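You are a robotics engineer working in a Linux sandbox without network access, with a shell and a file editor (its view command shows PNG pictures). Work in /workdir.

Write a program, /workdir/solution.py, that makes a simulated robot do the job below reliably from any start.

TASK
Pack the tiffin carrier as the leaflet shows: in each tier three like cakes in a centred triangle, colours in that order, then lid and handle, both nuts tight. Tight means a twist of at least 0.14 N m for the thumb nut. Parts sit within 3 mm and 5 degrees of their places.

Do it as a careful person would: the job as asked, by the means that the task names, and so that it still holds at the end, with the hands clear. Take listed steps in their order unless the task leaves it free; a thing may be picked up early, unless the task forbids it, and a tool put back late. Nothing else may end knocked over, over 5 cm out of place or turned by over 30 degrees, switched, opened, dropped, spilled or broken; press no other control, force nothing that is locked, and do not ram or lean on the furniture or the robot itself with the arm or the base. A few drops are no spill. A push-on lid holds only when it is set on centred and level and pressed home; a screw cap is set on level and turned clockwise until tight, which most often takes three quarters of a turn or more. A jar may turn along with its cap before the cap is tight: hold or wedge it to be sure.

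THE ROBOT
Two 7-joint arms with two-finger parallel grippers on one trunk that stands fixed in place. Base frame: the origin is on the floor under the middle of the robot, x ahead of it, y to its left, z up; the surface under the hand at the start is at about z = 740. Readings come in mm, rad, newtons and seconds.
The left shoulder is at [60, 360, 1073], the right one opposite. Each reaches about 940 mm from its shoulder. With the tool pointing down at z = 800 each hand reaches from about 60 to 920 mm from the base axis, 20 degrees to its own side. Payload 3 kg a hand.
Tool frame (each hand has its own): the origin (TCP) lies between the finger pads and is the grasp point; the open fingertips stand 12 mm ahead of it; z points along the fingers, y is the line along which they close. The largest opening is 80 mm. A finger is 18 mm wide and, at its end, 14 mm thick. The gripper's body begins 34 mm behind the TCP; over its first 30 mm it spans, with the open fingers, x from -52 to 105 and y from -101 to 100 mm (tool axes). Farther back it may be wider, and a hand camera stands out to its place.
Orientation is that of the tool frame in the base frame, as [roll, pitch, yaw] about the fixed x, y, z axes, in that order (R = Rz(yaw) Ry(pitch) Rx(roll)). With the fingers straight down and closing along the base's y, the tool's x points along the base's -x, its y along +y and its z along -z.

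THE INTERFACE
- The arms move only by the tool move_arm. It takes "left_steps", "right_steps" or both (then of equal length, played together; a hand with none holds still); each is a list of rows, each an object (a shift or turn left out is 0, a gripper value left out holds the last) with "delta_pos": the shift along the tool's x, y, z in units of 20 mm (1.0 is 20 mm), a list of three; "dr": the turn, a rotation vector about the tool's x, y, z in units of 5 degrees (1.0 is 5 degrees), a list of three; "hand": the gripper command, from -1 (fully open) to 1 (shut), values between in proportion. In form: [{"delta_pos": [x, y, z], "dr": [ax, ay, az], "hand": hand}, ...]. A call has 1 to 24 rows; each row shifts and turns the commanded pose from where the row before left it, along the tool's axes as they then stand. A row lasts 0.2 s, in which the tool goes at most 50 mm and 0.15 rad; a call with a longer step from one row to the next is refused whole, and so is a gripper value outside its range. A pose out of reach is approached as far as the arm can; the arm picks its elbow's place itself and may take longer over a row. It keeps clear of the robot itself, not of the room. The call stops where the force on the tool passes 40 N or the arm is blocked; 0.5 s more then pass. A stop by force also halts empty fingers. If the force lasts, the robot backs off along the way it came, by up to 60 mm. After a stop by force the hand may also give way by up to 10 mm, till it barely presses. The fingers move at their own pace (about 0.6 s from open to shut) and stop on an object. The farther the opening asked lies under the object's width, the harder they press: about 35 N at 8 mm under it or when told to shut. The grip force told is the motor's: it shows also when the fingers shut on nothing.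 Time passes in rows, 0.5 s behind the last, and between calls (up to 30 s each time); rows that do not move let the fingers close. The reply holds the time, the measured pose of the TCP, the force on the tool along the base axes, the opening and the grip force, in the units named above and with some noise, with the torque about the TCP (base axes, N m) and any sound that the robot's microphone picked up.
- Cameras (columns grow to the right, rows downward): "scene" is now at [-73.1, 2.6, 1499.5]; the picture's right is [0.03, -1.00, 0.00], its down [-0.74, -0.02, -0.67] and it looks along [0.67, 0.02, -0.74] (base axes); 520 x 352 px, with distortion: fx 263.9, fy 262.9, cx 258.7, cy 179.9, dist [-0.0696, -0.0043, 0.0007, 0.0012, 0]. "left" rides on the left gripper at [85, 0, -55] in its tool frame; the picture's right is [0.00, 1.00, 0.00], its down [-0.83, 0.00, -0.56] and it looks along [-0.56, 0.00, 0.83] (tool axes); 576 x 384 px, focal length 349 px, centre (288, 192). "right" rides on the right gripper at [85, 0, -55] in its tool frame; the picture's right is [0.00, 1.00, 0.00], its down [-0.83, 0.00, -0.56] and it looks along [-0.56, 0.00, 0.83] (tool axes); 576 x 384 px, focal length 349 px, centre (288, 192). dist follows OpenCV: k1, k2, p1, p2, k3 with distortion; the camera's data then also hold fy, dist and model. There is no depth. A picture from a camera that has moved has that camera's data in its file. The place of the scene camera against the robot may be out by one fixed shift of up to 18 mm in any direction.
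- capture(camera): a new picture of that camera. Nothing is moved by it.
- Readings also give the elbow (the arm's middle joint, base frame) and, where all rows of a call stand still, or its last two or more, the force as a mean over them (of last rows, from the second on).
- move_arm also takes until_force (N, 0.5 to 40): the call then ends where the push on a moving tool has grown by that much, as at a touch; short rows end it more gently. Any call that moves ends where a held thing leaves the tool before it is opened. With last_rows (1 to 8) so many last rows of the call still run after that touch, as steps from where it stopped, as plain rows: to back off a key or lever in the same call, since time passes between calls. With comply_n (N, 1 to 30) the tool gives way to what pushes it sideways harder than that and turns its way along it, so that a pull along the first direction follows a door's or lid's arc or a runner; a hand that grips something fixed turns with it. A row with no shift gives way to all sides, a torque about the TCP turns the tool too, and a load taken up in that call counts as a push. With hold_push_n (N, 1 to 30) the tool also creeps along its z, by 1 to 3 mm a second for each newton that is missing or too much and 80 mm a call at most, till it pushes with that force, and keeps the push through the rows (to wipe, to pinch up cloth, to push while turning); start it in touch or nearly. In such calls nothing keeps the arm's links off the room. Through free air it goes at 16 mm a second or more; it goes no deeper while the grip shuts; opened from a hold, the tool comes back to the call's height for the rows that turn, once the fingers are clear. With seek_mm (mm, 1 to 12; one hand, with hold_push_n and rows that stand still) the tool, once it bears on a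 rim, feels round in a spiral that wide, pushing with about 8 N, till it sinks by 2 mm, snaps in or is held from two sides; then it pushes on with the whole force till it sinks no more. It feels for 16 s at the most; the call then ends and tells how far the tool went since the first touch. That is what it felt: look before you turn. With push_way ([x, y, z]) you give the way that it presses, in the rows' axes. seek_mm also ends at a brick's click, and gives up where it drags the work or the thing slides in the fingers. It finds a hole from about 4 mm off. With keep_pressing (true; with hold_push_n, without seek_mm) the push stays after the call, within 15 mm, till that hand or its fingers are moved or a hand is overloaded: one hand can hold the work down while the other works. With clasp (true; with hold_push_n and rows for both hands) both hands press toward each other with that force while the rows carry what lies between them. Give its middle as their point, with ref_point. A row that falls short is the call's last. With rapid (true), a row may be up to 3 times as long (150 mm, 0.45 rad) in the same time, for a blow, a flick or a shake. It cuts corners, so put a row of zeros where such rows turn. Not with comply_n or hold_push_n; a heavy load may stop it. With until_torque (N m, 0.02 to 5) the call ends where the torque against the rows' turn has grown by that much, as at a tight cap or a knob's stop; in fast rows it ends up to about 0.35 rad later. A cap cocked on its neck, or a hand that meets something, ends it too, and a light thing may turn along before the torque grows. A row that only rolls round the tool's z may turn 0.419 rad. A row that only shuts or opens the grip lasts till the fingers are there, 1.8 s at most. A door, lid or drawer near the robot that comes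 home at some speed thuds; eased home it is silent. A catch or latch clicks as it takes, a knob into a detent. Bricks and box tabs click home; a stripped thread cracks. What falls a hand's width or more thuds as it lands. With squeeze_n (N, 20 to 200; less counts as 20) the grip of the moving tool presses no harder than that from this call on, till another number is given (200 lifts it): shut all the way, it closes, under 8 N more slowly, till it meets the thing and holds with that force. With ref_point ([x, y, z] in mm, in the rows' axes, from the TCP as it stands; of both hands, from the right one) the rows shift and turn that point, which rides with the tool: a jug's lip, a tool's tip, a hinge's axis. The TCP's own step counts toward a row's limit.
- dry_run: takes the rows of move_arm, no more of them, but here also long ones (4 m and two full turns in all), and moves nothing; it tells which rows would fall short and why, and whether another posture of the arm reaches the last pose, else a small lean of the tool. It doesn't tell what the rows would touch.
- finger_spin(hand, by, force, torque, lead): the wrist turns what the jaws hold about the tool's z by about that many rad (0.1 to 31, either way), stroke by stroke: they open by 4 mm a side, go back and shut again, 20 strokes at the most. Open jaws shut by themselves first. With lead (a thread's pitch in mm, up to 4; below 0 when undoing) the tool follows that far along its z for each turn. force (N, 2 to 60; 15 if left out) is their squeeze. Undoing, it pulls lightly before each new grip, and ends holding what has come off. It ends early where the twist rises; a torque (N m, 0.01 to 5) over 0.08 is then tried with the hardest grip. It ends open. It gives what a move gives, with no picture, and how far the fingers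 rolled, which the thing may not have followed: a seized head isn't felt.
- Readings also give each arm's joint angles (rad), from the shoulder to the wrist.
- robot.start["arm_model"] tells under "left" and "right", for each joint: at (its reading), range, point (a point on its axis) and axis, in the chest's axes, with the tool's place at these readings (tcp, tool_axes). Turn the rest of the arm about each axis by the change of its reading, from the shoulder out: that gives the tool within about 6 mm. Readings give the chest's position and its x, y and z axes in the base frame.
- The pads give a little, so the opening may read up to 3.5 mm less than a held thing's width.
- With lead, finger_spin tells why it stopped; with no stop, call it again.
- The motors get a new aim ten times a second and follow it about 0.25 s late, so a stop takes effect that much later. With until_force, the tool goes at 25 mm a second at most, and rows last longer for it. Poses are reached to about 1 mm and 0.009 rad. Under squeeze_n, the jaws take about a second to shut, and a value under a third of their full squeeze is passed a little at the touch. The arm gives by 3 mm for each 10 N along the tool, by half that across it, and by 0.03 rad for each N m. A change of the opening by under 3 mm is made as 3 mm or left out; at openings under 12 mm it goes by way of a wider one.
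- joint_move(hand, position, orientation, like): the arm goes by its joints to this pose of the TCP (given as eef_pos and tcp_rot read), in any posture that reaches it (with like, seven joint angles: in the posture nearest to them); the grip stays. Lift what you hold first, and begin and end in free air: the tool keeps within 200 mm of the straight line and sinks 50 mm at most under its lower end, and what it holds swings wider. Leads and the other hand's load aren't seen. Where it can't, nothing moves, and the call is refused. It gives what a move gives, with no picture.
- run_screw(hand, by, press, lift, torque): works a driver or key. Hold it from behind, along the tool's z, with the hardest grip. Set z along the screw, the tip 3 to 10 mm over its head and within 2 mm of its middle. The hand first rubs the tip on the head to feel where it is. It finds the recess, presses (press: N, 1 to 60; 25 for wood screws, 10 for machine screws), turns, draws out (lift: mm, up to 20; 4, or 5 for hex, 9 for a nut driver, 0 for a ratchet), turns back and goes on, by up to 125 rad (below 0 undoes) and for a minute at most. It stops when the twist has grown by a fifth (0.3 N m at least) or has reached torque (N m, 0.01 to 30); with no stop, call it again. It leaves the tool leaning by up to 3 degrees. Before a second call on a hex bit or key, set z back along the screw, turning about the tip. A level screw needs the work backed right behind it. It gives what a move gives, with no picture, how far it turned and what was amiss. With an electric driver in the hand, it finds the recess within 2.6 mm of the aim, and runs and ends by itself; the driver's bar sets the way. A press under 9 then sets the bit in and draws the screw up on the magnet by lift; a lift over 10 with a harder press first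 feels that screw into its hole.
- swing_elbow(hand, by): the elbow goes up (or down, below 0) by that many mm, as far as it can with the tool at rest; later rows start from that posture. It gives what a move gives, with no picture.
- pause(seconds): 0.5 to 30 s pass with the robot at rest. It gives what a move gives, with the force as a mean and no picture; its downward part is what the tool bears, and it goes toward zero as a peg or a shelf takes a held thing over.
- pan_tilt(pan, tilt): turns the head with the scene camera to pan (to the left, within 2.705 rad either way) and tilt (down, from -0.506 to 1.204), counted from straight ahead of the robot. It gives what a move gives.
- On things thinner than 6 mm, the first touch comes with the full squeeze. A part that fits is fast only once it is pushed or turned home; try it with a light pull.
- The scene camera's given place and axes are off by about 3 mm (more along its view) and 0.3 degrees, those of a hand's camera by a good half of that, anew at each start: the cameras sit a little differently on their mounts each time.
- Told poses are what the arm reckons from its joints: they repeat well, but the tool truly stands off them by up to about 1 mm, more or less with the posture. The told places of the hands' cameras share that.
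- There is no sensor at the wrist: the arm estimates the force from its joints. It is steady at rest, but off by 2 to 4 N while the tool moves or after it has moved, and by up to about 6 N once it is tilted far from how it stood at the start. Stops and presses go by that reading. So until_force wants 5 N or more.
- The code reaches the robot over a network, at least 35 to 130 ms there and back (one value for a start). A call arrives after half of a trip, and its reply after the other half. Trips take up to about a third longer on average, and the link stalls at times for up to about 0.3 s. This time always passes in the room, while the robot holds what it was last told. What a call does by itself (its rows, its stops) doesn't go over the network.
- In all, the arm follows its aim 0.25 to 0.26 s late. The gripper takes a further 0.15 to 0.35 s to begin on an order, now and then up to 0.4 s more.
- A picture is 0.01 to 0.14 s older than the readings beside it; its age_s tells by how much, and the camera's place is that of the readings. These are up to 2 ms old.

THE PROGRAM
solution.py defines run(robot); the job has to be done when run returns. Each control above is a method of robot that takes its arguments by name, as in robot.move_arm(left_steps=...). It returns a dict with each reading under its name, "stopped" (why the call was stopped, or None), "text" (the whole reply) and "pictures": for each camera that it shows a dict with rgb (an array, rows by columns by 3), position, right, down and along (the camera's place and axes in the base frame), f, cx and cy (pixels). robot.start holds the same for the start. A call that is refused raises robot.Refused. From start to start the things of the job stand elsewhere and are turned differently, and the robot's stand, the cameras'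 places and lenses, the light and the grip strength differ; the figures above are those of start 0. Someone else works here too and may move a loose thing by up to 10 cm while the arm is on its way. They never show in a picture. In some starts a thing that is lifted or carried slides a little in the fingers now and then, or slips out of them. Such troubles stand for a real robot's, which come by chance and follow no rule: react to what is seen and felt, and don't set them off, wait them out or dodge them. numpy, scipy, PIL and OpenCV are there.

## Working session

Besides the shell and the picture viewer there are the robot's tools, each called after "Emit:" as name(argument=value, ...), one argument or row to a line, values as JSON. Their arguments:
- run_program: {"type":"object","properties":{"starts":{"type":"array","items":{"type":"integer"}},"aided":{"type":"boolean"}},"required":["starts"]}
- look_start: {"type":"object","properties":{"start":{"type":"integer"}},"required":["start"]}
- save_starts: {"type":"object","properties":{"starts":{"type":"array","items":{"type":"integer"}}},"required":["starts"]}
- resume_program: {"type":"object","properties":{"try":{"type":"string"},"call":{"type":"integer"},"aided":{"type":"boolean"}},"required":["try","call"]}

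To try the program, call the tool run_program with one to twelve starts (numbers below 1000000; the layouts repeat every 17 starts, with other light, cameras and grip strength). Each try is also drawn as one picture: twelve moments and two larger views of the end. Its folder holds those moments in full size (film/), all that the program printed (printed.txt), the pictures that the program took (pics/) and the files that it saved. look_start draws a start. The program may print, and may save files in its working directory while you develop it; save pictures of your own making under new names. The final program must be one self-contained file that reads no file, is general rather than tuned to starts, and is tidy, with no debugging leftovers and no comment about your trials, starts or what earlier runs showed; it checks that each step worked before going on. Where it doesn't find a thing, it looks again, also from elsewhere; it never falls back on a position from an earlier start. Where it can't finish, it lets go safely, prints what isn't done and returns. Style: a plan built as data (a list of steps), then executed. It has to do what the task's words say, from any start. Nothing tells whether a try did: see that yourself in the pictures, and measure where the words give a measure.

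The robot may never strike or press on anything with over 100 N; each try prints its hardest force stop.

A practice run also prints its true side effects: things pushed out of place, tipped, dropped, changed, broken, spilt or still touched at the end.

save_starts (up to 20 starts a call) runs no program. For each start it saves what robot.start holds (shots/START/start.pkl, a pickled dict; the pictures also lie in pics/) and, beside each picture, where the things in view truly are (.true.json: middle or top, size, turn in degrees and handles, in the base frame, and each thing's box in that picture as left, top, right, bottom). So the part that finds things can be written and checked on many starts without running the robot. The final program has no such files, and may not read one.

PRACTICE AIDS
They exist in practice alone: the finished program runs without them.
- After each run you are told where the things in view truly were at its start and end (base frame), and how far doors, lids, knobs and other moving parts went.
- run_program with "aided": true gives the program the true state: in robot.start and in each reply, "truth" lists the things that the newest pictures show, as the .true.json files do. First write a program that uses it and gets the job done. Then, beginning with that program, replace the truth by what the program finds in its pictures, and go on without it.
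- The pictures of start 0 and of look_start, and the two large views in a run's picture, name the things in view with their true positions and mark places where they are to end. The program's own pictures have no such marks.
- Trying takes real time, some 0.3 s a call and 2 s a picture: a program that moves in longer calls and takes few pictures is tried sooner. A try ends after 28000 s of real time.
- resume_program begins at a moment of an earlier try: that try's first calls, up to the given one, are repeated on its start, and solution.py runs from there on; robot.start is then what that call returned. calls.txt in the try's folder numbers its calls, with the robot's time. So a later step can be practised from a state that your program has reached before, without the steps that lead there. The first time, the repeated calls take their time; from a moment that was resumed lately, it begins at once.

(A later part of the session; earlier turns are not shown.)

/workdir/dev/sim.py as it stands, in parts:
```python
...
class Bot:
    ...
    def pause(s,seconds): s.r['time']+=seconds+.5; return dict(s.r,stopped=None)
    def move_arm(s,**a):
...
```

View /workdir/tmp/s.png

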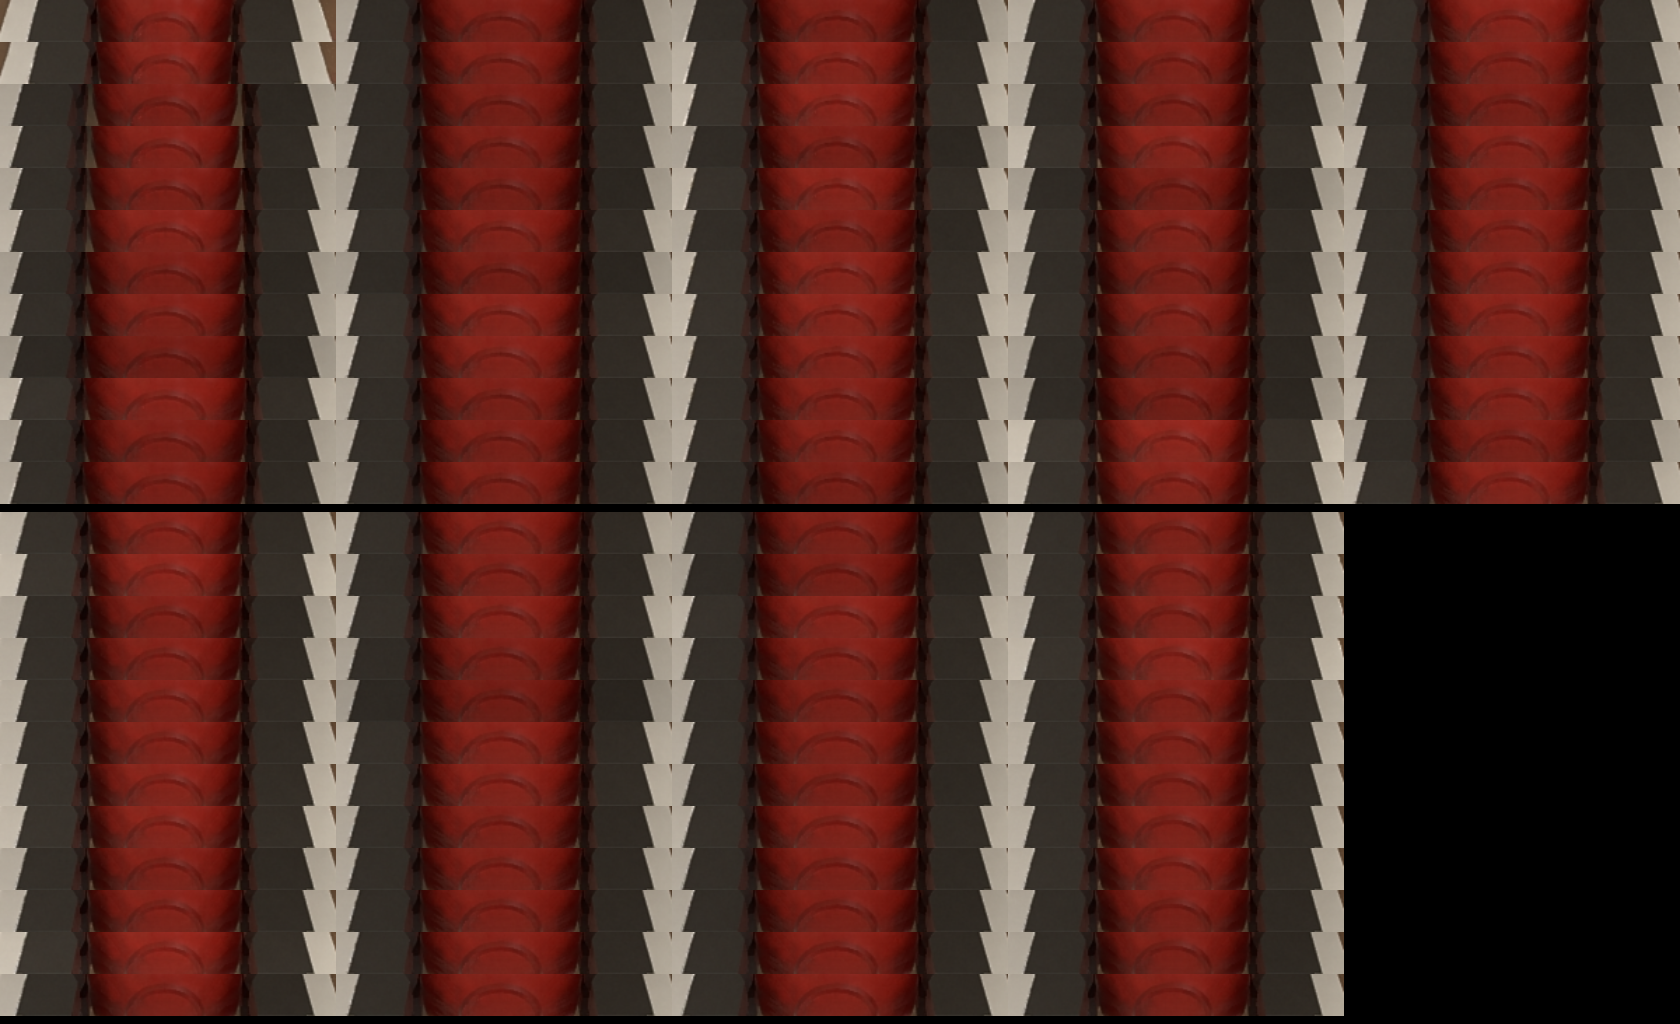

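```bash
cd /workdir && cat > solution.py <<'EOF'
def run(robot):
    side = min(('left', 'right'), key=lambda c: robot.start[c + '_eef_pos'][2])
    def go(gap): return robot.move_arm(**{side + '_steps': [{'hand': 1 - gap / 40}, {}]})
    def s(r): return '%.1f/%.1f%s' % (r[side + '_finger_gap'], r[side + '_grip_force'], '!' if r.get('stopped') else '')
    for seq in ((52, 34), (52, 33), (41, 34), (41, 33), (41, 38, 34), (41, 37, 33.5), (41, 36.2, 33), (41, 35.2, 32.8)):
        out = []
        for k in range(7):
            go(seq[0]); robot.pause(seconds=6)
            for g in seq[1:]: r = go(g)
            out.append(s(r) + ',' + s(robot.pause(seconds=0.5)))
        print(seq, '  '.join(out))
    go(44)
    robot.move_arm(**{side + '_steps': [{'delta_pos': [0, 0, -1]}] * 4})
EOF
```

```text
(no output)
```

Emit:
resume_program(
  try="045_start41",
  call=110,
)

```text
start 41: the program ran to its end; ended at 826 s after 254 calls; force stops 0; side effects: none; picture: runs/049_start41/film.png
truly, at the start (base frame, mm): tiffin frame middle [708.0, 16.0, 830.0], turned -5.0 degrees; tiffin tier middle [683.0, 197.0, 763.0], turned -177.0 degrees; ang ku cake middle [529.0, -157.0, 757.0], turned 79.0 degrees; ang ku cake middle [723.0, -341.0, 751.0], turned 35.0 degrees; ang ku cake middle [417.0, -227.0, 751.0], turned 75.0 degrees; tiffin tier middle [756.0, -192.0, 763.0], turned 175.0 degrees; pandan cup cake middle [431.0, -337.0, 751.0], turned -153.0 degrees; pandan cup cake middle [443.0, -39.0, 751.0], turned -3.0 degrees; pandan cup cake middle [496.0, -307.0, 757.0], turned -69.0 degrees; tiffin tier middle [569.0, 528.0, 763.0], turned -27.0 degrees; apam cake middle [582.0, -262.0, 759.0], turned -163.0 degrees; apam cake middle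 [676.0, -418.0, 753.0], turned 179.0 degrees; apam cake middle [498.0, -399.0, 759.0], turned -59.0 degrees; tiffin lid middle [482.0, 315.0, 755.0], turned -171.0 degrees; tiffin handle middle [491.0, 105.0, 762.0], turned 92.0 degrees; thumb nut middle [784.0, 300.0, 747.0], turned 82.0 degrees
truly, at the end (base frame, mm): tiffin frame middle [662.0, 15.0, 830.0], turned -5.0 degrees; tiffin tier middle [663.0, 15.0, 771.0], turned 175.0 degrees; ang ku cake middle [529.0, -157.0, 757.0], turned 79.0 degrees; ang ku cake middle [723.0, -342.0, 751.0], turned 35.0 degrees; ang ku cake middle [417.0, -227.0, 751.0], turned 75.0 degrees; tiffin tier middle [756.0, -192.0, 763.0], turned 175.0 degrees; pandan cup cake middle [431.0, -337.0, 751.0], turned -153.0 degrees; pandan cup cake middle [443.0, -39.0, 751.0], turned -3.0 degrees; pandan cup cake middle [496.0, -307.0, 757.0], turned -69.0 degrees; tiffin tier middle [569.0, 528.0, 763.0], turned -27.0 degrees; apam cake middle [582.0, -262.0, 759.0], turned -163.0 degrees; apam cake middle [676.0, -418.0, 753.0], turned 179.0 degrees; apam cake middle [498.0, -399.0, 759.0], turned -59.0 degrees; tiffin lid middle [482.0, 315.0, 755.0], turned -171.0 degrees; tiffin handle middle [491.0, 105.0, 762.0], turned 92.0 degrees; thumb nut middle [784.0, 300.0, 747.0], turned 82.0 degrees
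(52, 34) 28.1/11.5!,34.2/0.4  32.5/1.4,32.5/1.9  32.5/2.4,32.5/1.5  33.9/0.7,33.9/0.7  34.2/1.2,34.2/1.2  32.3/1.8,32.5/2.1  32.5/1.5,32.5/2.0
(52, 33) 32.9/1.3!,33.0/1.1  32.3/2.0!,32.2/1.6  32.3/1.7!,32.3/2.0  32.3/2.2!,32.3/2.1  32.3/2.0!,32.3/1.5  32.3/1.9,32.3/2.0  32.3/1.7!,32.3/2.2
(41, 34) 32.5/2.0,32.5/2.1  32.5/1.7,32.5/1.5  32.5/2.0,32.5/2.0  32.6/1.7,32.5/1.8  32.6/2.3,32.5/1.4  32.6/2.4,32.5/2.4  33.9/0.8,33.9/1.6
(41, 33) 33.3/1.4,33.3/1.2  32.3/1.6!,32.3/1.9  32.3/1.9!,32.3/1.9  32.3/1.5!,32.3/1.6  33.2/0.3,27.4/12.3  31.5/2.3,31.5/2.0  32.9/0.8!,32.9/0.8
(41, 38, 34) 34.2/0.7,34.2/1.0  34.2/0.5,34.2/0.2  34.2/0.1,34.2/0.2  34.2/0.0,34.2/0.2  34.2/0.1,34.2/0.1  34.2/0.1,34.2/0.1  34.2/0.1,34.2/0.0
(41, 37, 33.5) 33.6/1.2,33.6/0.9  33.2/0.0,33.5/1.2  33.2/0.0,33.6/1.3  33.5/0.1,33.7/0.9  33.3/0.1,33.6/0.6  27.9/11.4,33.6/1.0  33.5/0.0,33.7/0.8
(41, 36.2, 33) 33.2/1.0,33.2/0.5  31.6/1.9,31.6/1.6  32.9/0.9,33.0/1.2  31.6/3.2,31.5/2.1  32.8/0.9,32.8/1.0  33.2/0.8,33.2/0.8  31.6/1.7,31.6/2.3
(41, 35.2, 32.8) 33.0/1.2,33.0/0.8  32.3/1.7!,32.3/0.8  32.8/1.4!,32.8/0.5  32.2/1.4!,32.2/1.6  32.6/1.0!,32.6/1.6  32.9/1.6,32.9/1.0  32.3/1.4!,32.3/1.3
```

```bash
cd /workdir && cat > solution.py <<'EOF'
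def run(robot):
    side = min(('left', 'right'), key=lambda c: robot.start[c + '_eef_pos'][2])
    T = [robot.start['time']]
    def h(gap, dz=0): return {'hand': 1 - gap / 40, 'delta_pos': [0, 0, dz / 20]}
    def play(rows, **o): return robot.move_arm(**{side + '_steps': rows}, **o)
    def s(r):
        dt, T[0] = r['time'] - T[0], r['time']
        return '%.1f:%.1f/%.1f%s' % (dt, r[side + '_finger_gap'], r[side + '_grip_force'], '!' if r.get('stopped') else '')
    def series(name, start, rows, rest=6, **o):
        out = []
        for k in range(8):
            play([h(start), {}]); s(robot.pause(seconds=rest))
            out.append(s(play(rows, **o)) + ',' + s(robot.pause(seconds=0.5)).split(':')[1])
        print(name, '  '.join(out))
    series('moving', 41, [h(33.3, 0.3), h(33.3, -0.3)] * 3)
    series('ramp', 41, [h(g) for g in (38, 36, 35, 34, 33.3)] + [{}])
    series('ramp moving', 41, [h(g, d) for g, d in zip((39, 38, 37, 36, 35, 34, 33.3, 33.3), (0.3, -0.3) * 4)])
    series('squeeze', 41, [h(33.3), {}], squeeze_n=20)
    series('squeeze52', 52, [h(33.3), {}], squeeze_n=20)
    play([h(44), {}], squeeze_n=200)
    play([{'delta_pos': [0, 0, -1]}] * 4)
    series('air', 41, [h(33.3), {}], 0.5)
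    series('air small', 35.2, [h(32.8), {}], 0.5)
    series('air 38', 38, [h(34), {}], 0.5)
EOF
```

```text
(no output)
```

Emit:
resume_program(
  try="045_start41",
  call=110,
)

```text
start 41: the program ran to its end; ended at 755 s after 258 calls; force stops 0; side effects: none; picture: runs/050_start41/film.png
truly, at the start (base frame, mm): tiffin frame middle [708.0, 16.0, 830.0], turned -5.0 degrees; tiffin tier middle [683.0, 197.0, 763.0], turned -177.0 degrees; ang ku cake middle [529.0, -157.0, 757.0], turned 79.0 degrees; ang ku cake middle [723.0, -341.0, 751.0], turned 35.0 degrees; ang ku cake middle [417.0, -227.0, 751.0], turned 75.0 degrees; tiffin tier middle [756.0, -192.0, 763.0], turned 175.0 degrees; pandan cup cake middle [431.0, -337.0, 751.0], turned -153.0 degrees; pandan cup cake middle [443.0, -39.0, 751.0], turned -3.0 degrees; pandan cup cake middle [496.0, -307.0, 757.0], turned -69.0 degrees; tiffin tier middle [569.0, 528.0, 763.0], turned -27.0 degrees; apam cake middle [582.0, -262.0, 759.0], turned -163.0 degrees; apam cake middle [676.0, -418.0, 753.0], turned 179.0 degrees; apam cake middle [498.0, -399.0, 759.0], turned -59.0 degrees; tiffin lid middle [482.0, 315.0, 755.0], turned -171.0 degrees; tiffin handle middle [491.0, 105.0, 762.0], turned 92.0 degrees; thumb nut middle [784.0, 300.0, 747.0], turned 82.0 degrees
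truly, at the end (base frame, mm): tiffin frame middle [662.0, 15.0, 830.0], turned -5.0 degrees; tiffin tier middle [663.0, 15.0, 771.0], turned 175.0 degrees; ang ku cake middle [529.0, -157.0, 757.0], turned 79.0 degrees; ang ku cake middle [723.0, -341.0, 751.0], turned 35.0 degrees; ang ku cake middle [417.0, -227.0, 751.0], turned 75.0 degrees; tiffin tier middle [756.0, -192.0, 763.0], turned 175.0 degrees; pandan cup cake middle [431.0, -337.0, 751.0], turned -153.0 degrees; pandan cup cake middle [443.0, -39.0, 751.0], turned -3.0 degrees; pandan cup cake middle [496.0, -307.0, 757.0], turned -69.0 degrees; tiffin tier middle [569.0, 528.0, 763.0], turned -27.0 degrees; apam cake middle [582.0, -262.0, 759.0], turned -163.0 degrees; apam cake middle [676.0, -418.0, 753.0], turned 179.0 degrees; apam cake middle [498.0, -399.0, 759.0], turned -59.0 degrees; tiffin lid middle [482.0, 315.0, 755.0], turned -171.0 degrees; tiffin handle middle [491.0, 105.0, 762.0], turned 92.0 degrees; thumb nut middle [784.0, 300.0, 747.0], turned 82.0 degrees
moving 1.9:33.5/1.8,33.5/1.8  1.3:32.8/2.4!,32.8/1.6  1.5:33.5/2.0!,33.5/1.9  1.2:32.9/2.4!,32.9/2.6  1.7:33.5/1.1!,33.5/1.6  1.4:32.9/2.5!,32.9/2.3  1.6:33.5/1.5!,33.5/1.8  1.4:32.8/2.1!,32.8/2.3
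ramp 2.5:33.0/1.9!,33.0/1.9  2.0:33.5/1.4,33.5/1.5  1.9:33.3/1.1,33.3/1.1  2.2:33.0/1.9!,33.0/2.5  2.2:33.0/1.7!,33.0/2.2  2.1:33.0/1.7!,33.0/1.8  1.8:33.2/1.9!,33.2/1.7  2.0:33.0/2.2!,33.0/1.9
ramp moving 2.1:33.0/1.4!,33.0/1.9  2.0:32.8/2.2!,32.8/2.6  2.2:33.0/2.1!,33.0/1.7  2.1:33.0/2.5!,33.0/2.2  2.6:33.0/1.9!,33.0/2.3  2.0:32.3/2.7!,32.3/2.2  2.2:32.8/2.7!,32.8/2.2  2.0:33.0/2.1!,33.0/2.9
squeeze 1.4:32.3/2.8!,32.3/2.8  1.3:27.9/12.8!,33.7/1.3  1.3:34.6/0.1,34.6/0.1  1.3:31.9/2.1,31.8/2.4  1.3:34.9/0.1,34.9/0.1  1.1:34.9/0.0,34.9/0.1  1.1:34.9/0.0,34.9/0.1  1.1:34.9/0.0,34.9/0.1
squeeze52 1.6:33.3/1.5,33.3/1.2  1.6:34.4/0.0,34.4/0.1  1.8:34.4/0.0,34.4/0.2  1.7:34.4/0.0,34.4/0.1  1.6:34.4/0.1,34.4/0.0  1.6:34.6/0.1,34.6/0.1  2.0:31.8/1.9,31.8/1.9  1.8:33.0/0.9,33.0/0.7
air 1.2:33.0/0.1,33.0/0.0  1.2:33.0/0.1,33.0/0.0  1.2:33.0/0.2,33.0/0.0  1.2:33.0/0.1,33.0/0.1  1.1:33.0/0.1,33.0/0.0  1.3:33.0/0.1,33.0/0.1  1.3:33.0/0.0,33.0/0.0  1.1:33.0/0.0,33.0/0.1
air small 1.4:33.0/0.0,33.0/0.0  1.0:33.0/0.0,33.0/0.1  1.0:33.0/0.0,33.0/0.1  1.0:33.0/0.0,33.0/0.0  0.9:33.0/0.1,33.0/0.0  1.4:33.0/0.0,33.0/0.0  1.4:33.0/0.0,33.0/0.0  0.9:33.0/0.0,33.0/0.1
air 38 1.1:34.2/0.1,34.2/0.0  1.2:34.2/0.0,34.2/0.1  1.4:34.2/0.1,34.2/0.1  1.4:34.2/0.1,34.2/0.1  1.4:34.2/0.1,34.2/0.0  1.5:34.2/0.0,34.2/0.0  1.4:34.2/0.0,34.2/0.1  1.3:34.2/0.0,34.2/0.0
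```

```bash
cd /workdir && ls dev tmp | head -120 && wc -l dev/p*.py && cat dev/build.sh && cat dev/p0_head.py dev/p1_geom.py dev/p2_parts.py
```

```text
dev:
base0.py
base1.py
build.sh
e1.py
e2.py
e3.py
e4.py
e5.py
e5_body.py
e6.py
e6_body.py
e7.py
full.py
lab.py
p0_head.py
p1_geom.py
p2_parts.py
p3_fit.py
p4_arm.py
p5_room.py
p6_hands.py
p7_pack.py
p8_plan.py
rec.py
show.py
sim.py
state3.py

tmp:
a.png
a.txt
a0.png
a1.png
a10.png
a11.png
a12.png
a13.png
a2.png
a3.png
a4.png
a5.png
a6.png
a7.png
a8.png
a9.png
b.txt
e.py
ed.py
fail0.pkl
fail1.pkl
fail10.pkl
fail11.pkl
fail12.pkl
fail13.pkl
fail14.pkl
fail15.pkl
fail2.pkl
fail3.pkl
fail4.pkl
fail5.pkl
fail6.pkl
fail8.pkl
fail9.pkl
imsa.pkl
imsb.pkl
joints.pkl
layout0.pkl
layout1.pkl
layout10.pkl
layout11.pkl
layout12.pkl
layout13.pkl
layout14.pkl
layout15.pkl
layout16.pkl
layout2.pkl
layout3.pkl
layout4.pkl
layout5.pkl
layout6.pkl
layout7.pkl
layout8.pkl
layout9.pkl
leaf.png
leaf2.png
p1.png
p2.png
r5.png
r7.png
restore.py
s.png
s1.png
s2.png
sc0.png
sc1.png
sc2.png
simall.out
simall.sh
strips.py
t1.py
t10.py
t11.py
t12.py
t13.py
t2.py
t20.py
t21.py
t22.py
t23.py
t24.py
t25.py
t26.py
t27.py
t28.py
t29.py
t3.py
t30.py
t31.py
t32.py
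   15 dev/p0_head.py
  154 dev/p1_geom.py
  232 dev/p2_parts.py
  263 dev/p3_fit.py
  180 dev/p4_arm.py
  195 dev/p5_room.py
  355 dev/p6_hands.py
  291 dev/p7_pack.py
   47 dev/p8_plan.py
 1732 total
#!/bin/sh
cd /workdir; cat dev/p[0-9]_*.py dev/rec.py dev/$1 > solution.py; python3 -m py_compile solution.py
"""Packs the tiffin carrier in the order of its leaflet.

Lengths are in mm and angles in degrees. A pose is a 4 x 4 matrix in the base frame. A part's own
origin is the middle of its underside, with x along the line through its two holes or rods.
"""
import functools
import itertools
import math
from collections import Counter, namedtuple

import cv2
import numpy as np
from scipy.spatial import ConvexHull, cKDTree
from scipy.spatial.transform import Rotation


# ---------------------------------------------------------------- geometry

UP = np.array([0.0, 0.0, 1.0])


def vec(*values):
    return np.array(values, float)


def norm(v):
    return np.linalg.norm(v, axis=-1)


def level_distance(a, b):
    return norm((a - b)[..., :2])


def unit(v):
    return v / np.maximum(norm(v), 1e-9)[..., None]


def wrap(angle, period=360.0):
    return (angle + period / 2) % period - period / 2


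def bearing(v):
    return math.degrees(math.atan2(v[1], v[0]))


def toward(angle):
    return vec(math.cos(math.radians(angle)), math.sin(math.radians(angle)), 0)


def pose(place=(0, 0, 0), yaw=0.0, pitch=0.0, roll=0.0):
    matrix = np.eye(4)
    matrix[:3, :3] = Rotation.from_euler('xyz', [roll, pitch, yaw], degrees=True).as_matrix()
    matrix[:3, 3] = place
    return matrix


def tool_pose(place, heading=0.0, lean=0.0):
    """Fingers down, the hand's camera facing `heading`, the fingertips leant that way by `lean`."""
    return pose(place, heading, -lean) @ np.diag([-1.0, 1.0, -1.0, 1.0])


def heading_of(tool):
    return bearing(tool[:3, 1]) - 90


def place_of(matrix):
    return matrix[:3, 3].copy()


def yaw_of(matrix):
    return bearing(matrix[:3, 0])


def tilt_of(matrix):
    return math.degrees(math.acos(min(1.0, abs(matrix[2, 2]))))


def shifted(matrix, by):
    return pose(by) @ matrix


def raised(matrix, by):
    return shifted(matrix, by * UP)


def nudged(matrix, twist):
    """The pose shifted by twist[:3] and turned about its own origin by twist[3:] (rad, base axes)."""
    result = matrix.copy()
    result[:3, :3] = Rotation.from_rotvec(twist[3:]).as_matrix() @ matrix[:3, :3]
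    result[:3, 3] += twist[:3]
    return result


def twist_between(start, end):
    turn = Rotation.from_matrix(end[:3, :3] @ start[:3, :3].T).as_rotvec()
    return np.r_[end[:3, 3] - start[:3, 3], turn]


def inverse(matrix):
    return np.linalg.inv(matrix)


def carried(matrix, points):
    return np.asarray(points, float) @ matrix[:3, :3].T + matrix[:3, 3]


def circle(radius, height, count, centre=(0, 0)):
    angle = (np.arange(count) + 0.5) * 2 * np.pi / count
    return np.c_[centre[0] + radius * np.cos(angle), centre[1] + radius * np.sin(angle), np.full(count, height)]


# A solid is a box, or an upright cylinder with an optional bore; a shape is a list of solids.
Solid = namedtuple('Solid', 'centre half bore')


def box(x, y, z):
    spans = np.sort(np.array([x, y, z], float))
    return Solid(spans.mean(1), (spans[:, 1] - spans[:, 0]) / 2, None)


def drum(radius, z, centre=(0, 0), bore=0.0):
    return Solid(vec(*centre, (z[0] + z[1]) / 2), vec(radius, radius, abs(z[1] - z[0]) / 2), bore)


def distance_to(shape, points):
    """Signed distance from points to a shape."""
    least = np.full(points.shape[:-1], np.inf)
    for centre, half, bore in shape:
        offset = np.abs(points - centre)
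        over = offset - half
        if bore is not None:
            radial = np.hypot(offset[..., 0], offset[..., 1])
            over[..., 0] = np.maximum(radial - half[0], bore - radial) if bore else radial - half[0]
            over[..., 1] = -np.inf
        least = np.minimum(least, norm(np.maximum(over, 0)) + np.minimum(over.max(-1), 0))
    return least


def hidden_by(shape, points, eye, shrink):
    """Which points' lines of sight pass through the shape, taken `shrink` smaller all round."""
    ways, hidden = eye - points + 1e-9, np.zeros(len(points), bool)
    for centre, half, bore in shape:
        start, half = points - centre, np.maximum(half - shrink, 0)
        crossings = (np.array([-half, half])[:, None] - start) / ways
        enter = np.maximum(crossings.min(0).max(1), 2 / norm(ways))
        leave = np.minimum(crossings.max(0).min(1), 1)
        through = enter < leave
        if bore is not None:
            nearest = np.clip(-(start * ways)[:, :2].sum(1) / norm(ways[:, :2]) ** 2, enter, leave)
            radial = norm(start[:, :2] + np.array([nearest, enter, leave])[..., None] * ways[:, :2])
            through &= (radial[0] < half[0]) & (radial.max(0) > bore + shrink)
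        hidden |= through
    return hidden


def skin_of(shape, spacing=4.0):
    """Points spread over a shape's surface."""
    clouds = []
    for centre, half, bore in shape:
        axes = [np.linspace(-h, h, int(2 * h / spacing) + 2) for h in half]
        grid = np.stack(np.meshgrid(*axes), -1).reshape(-1, 3)
        if bore is None:
            clouds.append(centre + grid[np.isclose(np.abs(grid), half).any(1)])
            continue
        radial = np.hypot(grid[:, 0], grid[:, 1])
        clouds.append(centre + grid[np.isclose(grid[:, 2], half[2]) & (radial < half[0]) & (radial > bore)])
        clouds += [centre + circle(r, z, int(6.3 * r / spacing) + 4) for r in (half[0], bore) if r for z in axes[2]]
    return np.vstack(clouds)



# ---------------------------------------------------------------- the parts

TABLE = 740.0
HOLES = (-79.0, 79.0)
ROD_TOP, DISH_FLOOR, DISH_RIM = 180.0, 8.0, 12.0
TIER_RIM, TIER_FLOOR, EAR_UNDER, EAR_TOP = 47.0, 8.0, 34.0, 39.0
TIER_PITCH, HANDLE_SEAT, NUT_START, THREAD_PITCH = 42.0, 164.0, 176.0, 1.0
KNOB_TOP, BAR_TOP, NUT_TOP, TRAY_TOP = 30.0, 5.0, 14.0, 6.0

# An edge is a run of points with tangents, the part lying to the left as the camera sees it. Its
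# tint weighs red, green and blue so that the left side is the higher; ANY takes every contrast.
Edge = namedtuple('Edge', 'points tangents tint')
ANY, LIGHT = vec(0, 0, 0), vec(0.58, 0.58, 0.58)


def ring(radius, height, eye, centre=(0, 0), tint=ANY, hole=False, side=0, spacing=3.0):
    """A level circle; side 1 keeps the arc that faces the eye, side -1 the far arc."""
    points = circle(radius, height, max(20, int(6.3 * radius / spacing)), centre)
    outward = unit((points - vec(*centre, height)))
    keep = side * (unit(eye - points) * outward).sum(1) >= 0.05 * abs(side)
    return Edge(points[keep], np.cross(UP, outward[keep]) * (-1 if hole else 1), tint)


def line(start, end, tint=ANY, spacing=2.0):
    start, end = vec(*start), vec(*end)
    count = max(2, int(norm(end - start) / spacing))
    share = (np.arange(count)[:, None] + 0.5) / count
    return Edge(start + share * (end - start), np.tile(unit(end - start), (count, 1)), tint)


def flanks(radius, z, eye, centre=(0, 0), tint=ANY, spacing=2.0):
    """The two outlines of an upright cylinder."""
    middle = vec(*centre, 0)
    away = (eye - middle)[:2]
    spread = math.degrees(math.acos(min(1.0, radius / norm(away))))
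    right, left = (middle + radius * toward(bearing(away) + sign * spread) for sign in (1, -1))
    return [line(right + z[0] * UP, right + z[1] * UP, tint, spacing),
            line(left + z[1] * UP, left + z[0] * UP, tint, spacing)]


def outline(profile, eye, tint):
    """The silhouette of a convex turned shape, given as (radius, height) pairs."""
    points = np.vstack([circle(radius, height, 60) for radius, height in profile])
    ahead = unit(points.mean(0) - eye)
    right = unit(np.cross(ahead, UP + vec(1e-3, 0, 0)))
    rays = points - eye
    flat = np.c_[rays @ right, rays @ np.cross(right, ahead)] / (rays @ ahead)[:, None]
    corners = points[ConvexHull(flat).vertices]
    steps = np.roll(corners, -1, 0) - corners
    counts = np.ceil(norm(steps) / 2.5).astype(int)
    share = np.concatenate([(np.arange(n) + 0.5) / n for n in counts])[:, None]
    return Edge(np.repeat(corners, counts, 0) + share * np.repeat(steps, counts, 0),
                np.repeat(unit(steps), counts, 0), tint)


def frame_edges(eye):
    edges = [ring(64.9, DISH_RIM, eye), ring(61.4, DISH_RIM - 0.4, eye, hole=True, side=-1)]
    for x in HOLES:
        corners = [np.sign(x) * vec(along, across, 0) + 4.5 * UP
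                   for along, across in ((67, -11), (90, -11), (90, 11), (67, 11))]
        edges += [line(a, b) for a, b in zip(corners, corners[1:])]
        edges += flanks(3.1, (8, ROD_TOP - 24), eye, (x, 0), spacing=4)
        edges += flanks(3.0, (ROD_TOP - 22, ROD_TOP - 2), eye, (x, 0), spacing=0.8)
        edges.append(ring(2.0, ROD_TOP, eye, (x, 0), side=-1))
    return edges


def tier_edges(eye):
    close = norm(eye - TIER_RIM * UP) < 130
    step = 1.2 if close else 3.0
    edges = [ring(64.0, TIER_RIM, eye, side=-1), ring(64.0, TIER_RIM - 0.3, eye, tint=LIGHT, side=1, spacing=step),
             ring(61.0, TIER_RIM, eye, tint=LIGHT, hole=True), *flanks(64.0, (6, TIER_RIM - 4), eye, spacing=step)]
    if close:
        edges.append(ring(64.4, TIER_RIM - 2, eye, tint=-LIGHT, side=1, spacing=step))
    for x in HOLES:
        ear = ring(9.5, EAR_TOP, eye, (x, 0), spacing=1.2)
        free = np.abs(ear.points[:, 0]) > abs(x) - 6
        edges += [Edge(ear.points[free], ear.tangents[free], ANY),
                  ring(4.45, EAR_TOP, eye, (x, 0), hole=True, spacing=0.9)]
    return edges


def lid_edges(eye):
    return [ring(65.3, 7.2, eye, tint=vec(-0.3, 0.9, 0.3)), ring(17.9, 28.5, eye, tint=-LIGHT, side=-1, spacing=2),
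            ring(16.7, 15.0, eye, tint=-LIGHT, side=1, spacing=2), *flanks(17.6, (18, 27), eye, tint=-LIGHT)]


def handle_edges(eye):
    corners = [(x, y, BAR_TOP) for x, y in ((-91, -11), (91, -11), (91, 11), (-91, 11), (-91, -11))]
    edges = [line(a, b) for a, b in zip(corners, corners[1:])]
    for s in (-1, 1):
        edges += [line((36.8 * s, -8 * s, 41.5), (36.8 * s, 8 * s, 41.5), LIGHT, spacing=1),
                  line((34.3 * s, 8 * s, 41.5), (34.3 * s, -8 * s, 41.5), LIGHT, spacing=1)]
    return edges + [ring(4.5, BAR_TOP, eye, (x, 0), hole=True, spacing=0.8) for x in HOLES]


def nut_edges(eye):
    return [ring(12.8, NUT_TOP, eye, tint=vec(0.4, 0.8, -0.45), spacing=1.5),
            ring(3.0, NUT_TOP, eye, tint=vec(0.7, 0.7, 0), hole=True, spacing=0.8)]


def ang_ku_edges(eye):
    return [outline([(17.7, 0.6), (18.4, 7.4), (17.1, 14.2), (9.6, 20.5)], eye, vec(0.7, -0.7, -0.1))]


def pandan_edges(eye):
    return [outline([(15.5, 0.1), (18.6, 16.9), (16.4, 20.0)], eye, vec(-0.55, 0.8, -0.25)),
            outline([(9.6, 17.9), (8.3, 21.5)], eye, vec(0.6, 0.3, 0.75))]


def apam_edges(eye):
    return [outline([(17.8, 14.5), (18.8, 17.3), (15.0, 23.8)], eye, vec(0.4, 0.4, -0.8))]


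# Bounds on log(red / green), log(blue / green) and green in a balanced picture.
COLOURS = {
    'table': ((0.22, -0.42, 30), (0.42, -0.16, 160)),
    'steel': ((-0.03, -0.21, 95), (0.14, 0.08, 999)),
    'slate': ((-0.22, -0.06, 20), (0.04, 0.25, 125)),
    'mint': ((-0.50, -0.45, 45), (-0.07, -0.06, 999)),
    'pink': ((0.22, -0.10, 40), (0.70, 0.18, 999)),
    'cream': ((0.02, -0.56, 70), (0.20, -0.21, 999)),
    'brass': ((0.22, -3.00, 55), (0.48, -0.68, 150)),
    'red': ((0.70, -1.00, 5), (3.00, 0.35, 999)),
    'leaf': ((-1.20, -2.00, 20), (-0.18, -0.45, 999)),
    'yellow': ((-0.02, -3.00, 105), (0.28, -0.70, 999)),
}

# A patch is a level solid that shows a colour from above, or that must not show it.
Patch = namedtuple('Patch', 'colour solid wanted', defaults=[True])


def disc(colour, height, radius, bore=0.0, wanted=True):
    return Patch(colour, drum(radius, (height - 1, height + 1), bore=bore), wanted)


def strip(colour, height, x, y, wanted=True):
    return Patch(colour, box(x, y, (height - 1, height + 1)), wanted)


class Kind:
    """What a sort of thing looks like. Turned by `period` it looks the same; 0 stands for round."""

    def __init__(self, name, shape, patches, edges=None, period=0, yaws=(0,), roughness=0.0):
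        self.name, self.shape, self.patches, self.edges = name, shape, patches, edges
        self.period, self.yaws, self.roughness = period, yaws, roughness
        self.skin = skin_of(shape, 4.0 if edges else 8.0)
        self.radius, self.height = norm(self.skin[:, :2]).max(), self.skin[:, 2].max()


def tier_kind(name, colour):
    shape = [drum(64, (0, TIER_FLOOR)), drum(64, (0, TIER_RIM), bore=61),
             *(drum(9.5, (EAR_UNDER, EAR_TOP), (x, 0), bore=4.45) for x in HOLES)]
    patches = [disc(colour, TIER_RIM, 61, 45), disc(colour, TIER_RIM, 78, 68, False), disc('slate', 28, 14, wanted=False)]
    return Kind(name, shape, patches, tier_edges, period=180)


def cake_kind(name, height, edges, patches, roughness):
    return Kind(name, [drum(18.5, (0, height - 5)), drum(9, (0, height))], patches, edges, roughness=roughness)


FRAME = Kind('frame', [drum(65, (0, DISH_FLOOR)), drum(65, (0, DISH_RIM), bore=61), box((-90, 90), (-11, 11), (0, 4.5)),
                       *(drum(3, (0, ROD_TOP), (x, 0)) for x in HOLES)],
             [disc('steel', 10, 58), disc('table', 10, 82, 70)], frame_edges, period=180)
GREEN_TIER, PINK_TIER = tier_kind('green tier', 'mint'), tier_kind('pink tier', 'pink')
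CREAM_TIER = tier_kind('cream tier', 'cream')
LID = Kind('lid', [drum(65, (0, 7)), drum(48, (0, 11)), drum(28, (0, 14)), drum(17, (0, KNOB_TOP))],
           [disc('mint', 10, 60, 36), disc('slate', 28, 14)], lid_edges)
HANDLE = Kind('handle', [box((-91, 91), (-11, 11), (0, BAR_TOP)), box((-37, 37), (-8, 8), (28, 43.5)),
                         *(box((s * 34, s * 37), (-8, 8), (0, 41.7)) for s in (-1, 1))],
              [strip('steel', 5, (55, 89), (-9, 9)), strip('steel', 5, (-89, -55), (-9, 9)),
               strip('steel', 5, (-89, 89), (15, 23), False), strip('steel', 5, (-89, 89), (-23, -15), False),
               strip('steel', 36, (-28, 28), (-4, 4), False)], handle_edges, period=180, yaws=range(0, 180, 5))
NUT = Kind('thumb nut', [drum(13, (0, NUT_TOP))], [disc('brass', 13, 10.5, 5), disc('brass', 13, 22, 16, False)],
           nut_edges, roughness=0.15)
ANG_KU = cake_kind('red cake', 22, ang_ku_edges, [disc('red', 16, 14), disc('red', 16, 27, 22, False)], 0.4)
PANDAN = cake_kind('green cake', 23, pandan_edges, [disc('steel', 25, 5), disc('leaf', 23, 17, 12.5)], 0.4)
APAM = cake_kind('yellow cake', 26, apam_edges, [disc('yellow', 24, 15), disc('yellow', 24, 27, 22, False)], 0.7)
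TRAY = Kind('tray', [box((-66, 66), (-166, 166), (0, TRAY_TOP))],
            [strip('leaf', 6, (-58, 58), (-158, 158)), strip('table', 6, (-66, 66), (-166, 166), False)],
            yaws=range(-20, 21, 2))
LEAFLET = Kind('leaflet', [box((0.577 * z - 4, 0.577 * z + 16), (-215, 215), (z, z + 18)) for z in range(0, 270, 18)],
               [strip('steel', 14, (2, 14), (-205, 205)), strip('steel', 90, (40, 64), (-205, 205)),
                strip('table', 0, (-24, -6), (-205, 205))], yaws=range(-20, 21, 2))
CAKES, TIERS = (ANG_KU, PANDAN, APAM), (GREEN_TIER, PINK_TIER, CREAM_TIER)
STOCK = {TRAY: 1, LEAFLET: 1, FRAME: 1, LID: 1, HANDLE: 1, **dict.fromkeys(TIERS, 1), NUT: 2, **dict.fromkeys(CAKES, 3)}


class Thing:
    """One thing in the room; `support` is the share of its edges that the last fit found."""

    def __init__(self, kind, where):
        self.kind, self.pose = kind, where.copy()
        self.support, self.seen = 0.0, 0

    @property
    def place(self):
        return place_of(self.pose)

    @property
    def skin(self):
        return carried(self.pose, self.kind.skin)

    @property
    def confirmed(self):
        return self.seen >= 20 and self.support > (0.3 if self.kind in CAKES else 0.6)

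    def distance(self, points):
        return distance_to(self.kind.shape, carried(inverse(self.pose), points))


HAND_CORNERS = [(x, side * y, z) for x, y, z in ((109, 14, -45), (-52, 18, -41), (19, 101, -34), (-19, 101, -34))
                for side in (-1, 1)]


def hand_shape(gap):
    """The gripper and wrist in the tool frame, with the fingers `gap` apart."""
    shape = [box((-18.5, 18.5), (-101, 101), (-100, -34)), box((-22, 22), (0, 101), (-100, -55)),
             box((-26, 26), (-55, 55), (-100, -34)), drum(34, (-110, -65)), drum(45, (-260, -100)),
             box((-32, 32), (0, 92), (-160, -88)), box((-39, 39), (0, 55), (-160, -95)), drum(26, (-145, -103), (-45, 45)),
             box((-8, 8), (-108, -40), (-122, -80)), box((-52, -25), (-18, 18), (-82, -41)),
             box((71, 109), (-14, 14), (-83, -45)), box((25, 80), (-6, 6), (-96, -66))]
    return shape + finger_shape(gap)


def finger_shape(gap):
    sections = ((9, 0, 15, (-7, 12)), (9.5, 6, 19, (-14, -7)), (10, 10, 22.2, (-19, -14)),
                (10, 11, 24.2, (-24, -19)), (10.5, 12, 26, (-34, -24)))
    return [box((-half, half), (s * (gap / 2 + inner), s * (gap / 2 + outer)), z)
            for half, inner, outer, z in sections for s in (-1, 1)]
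```

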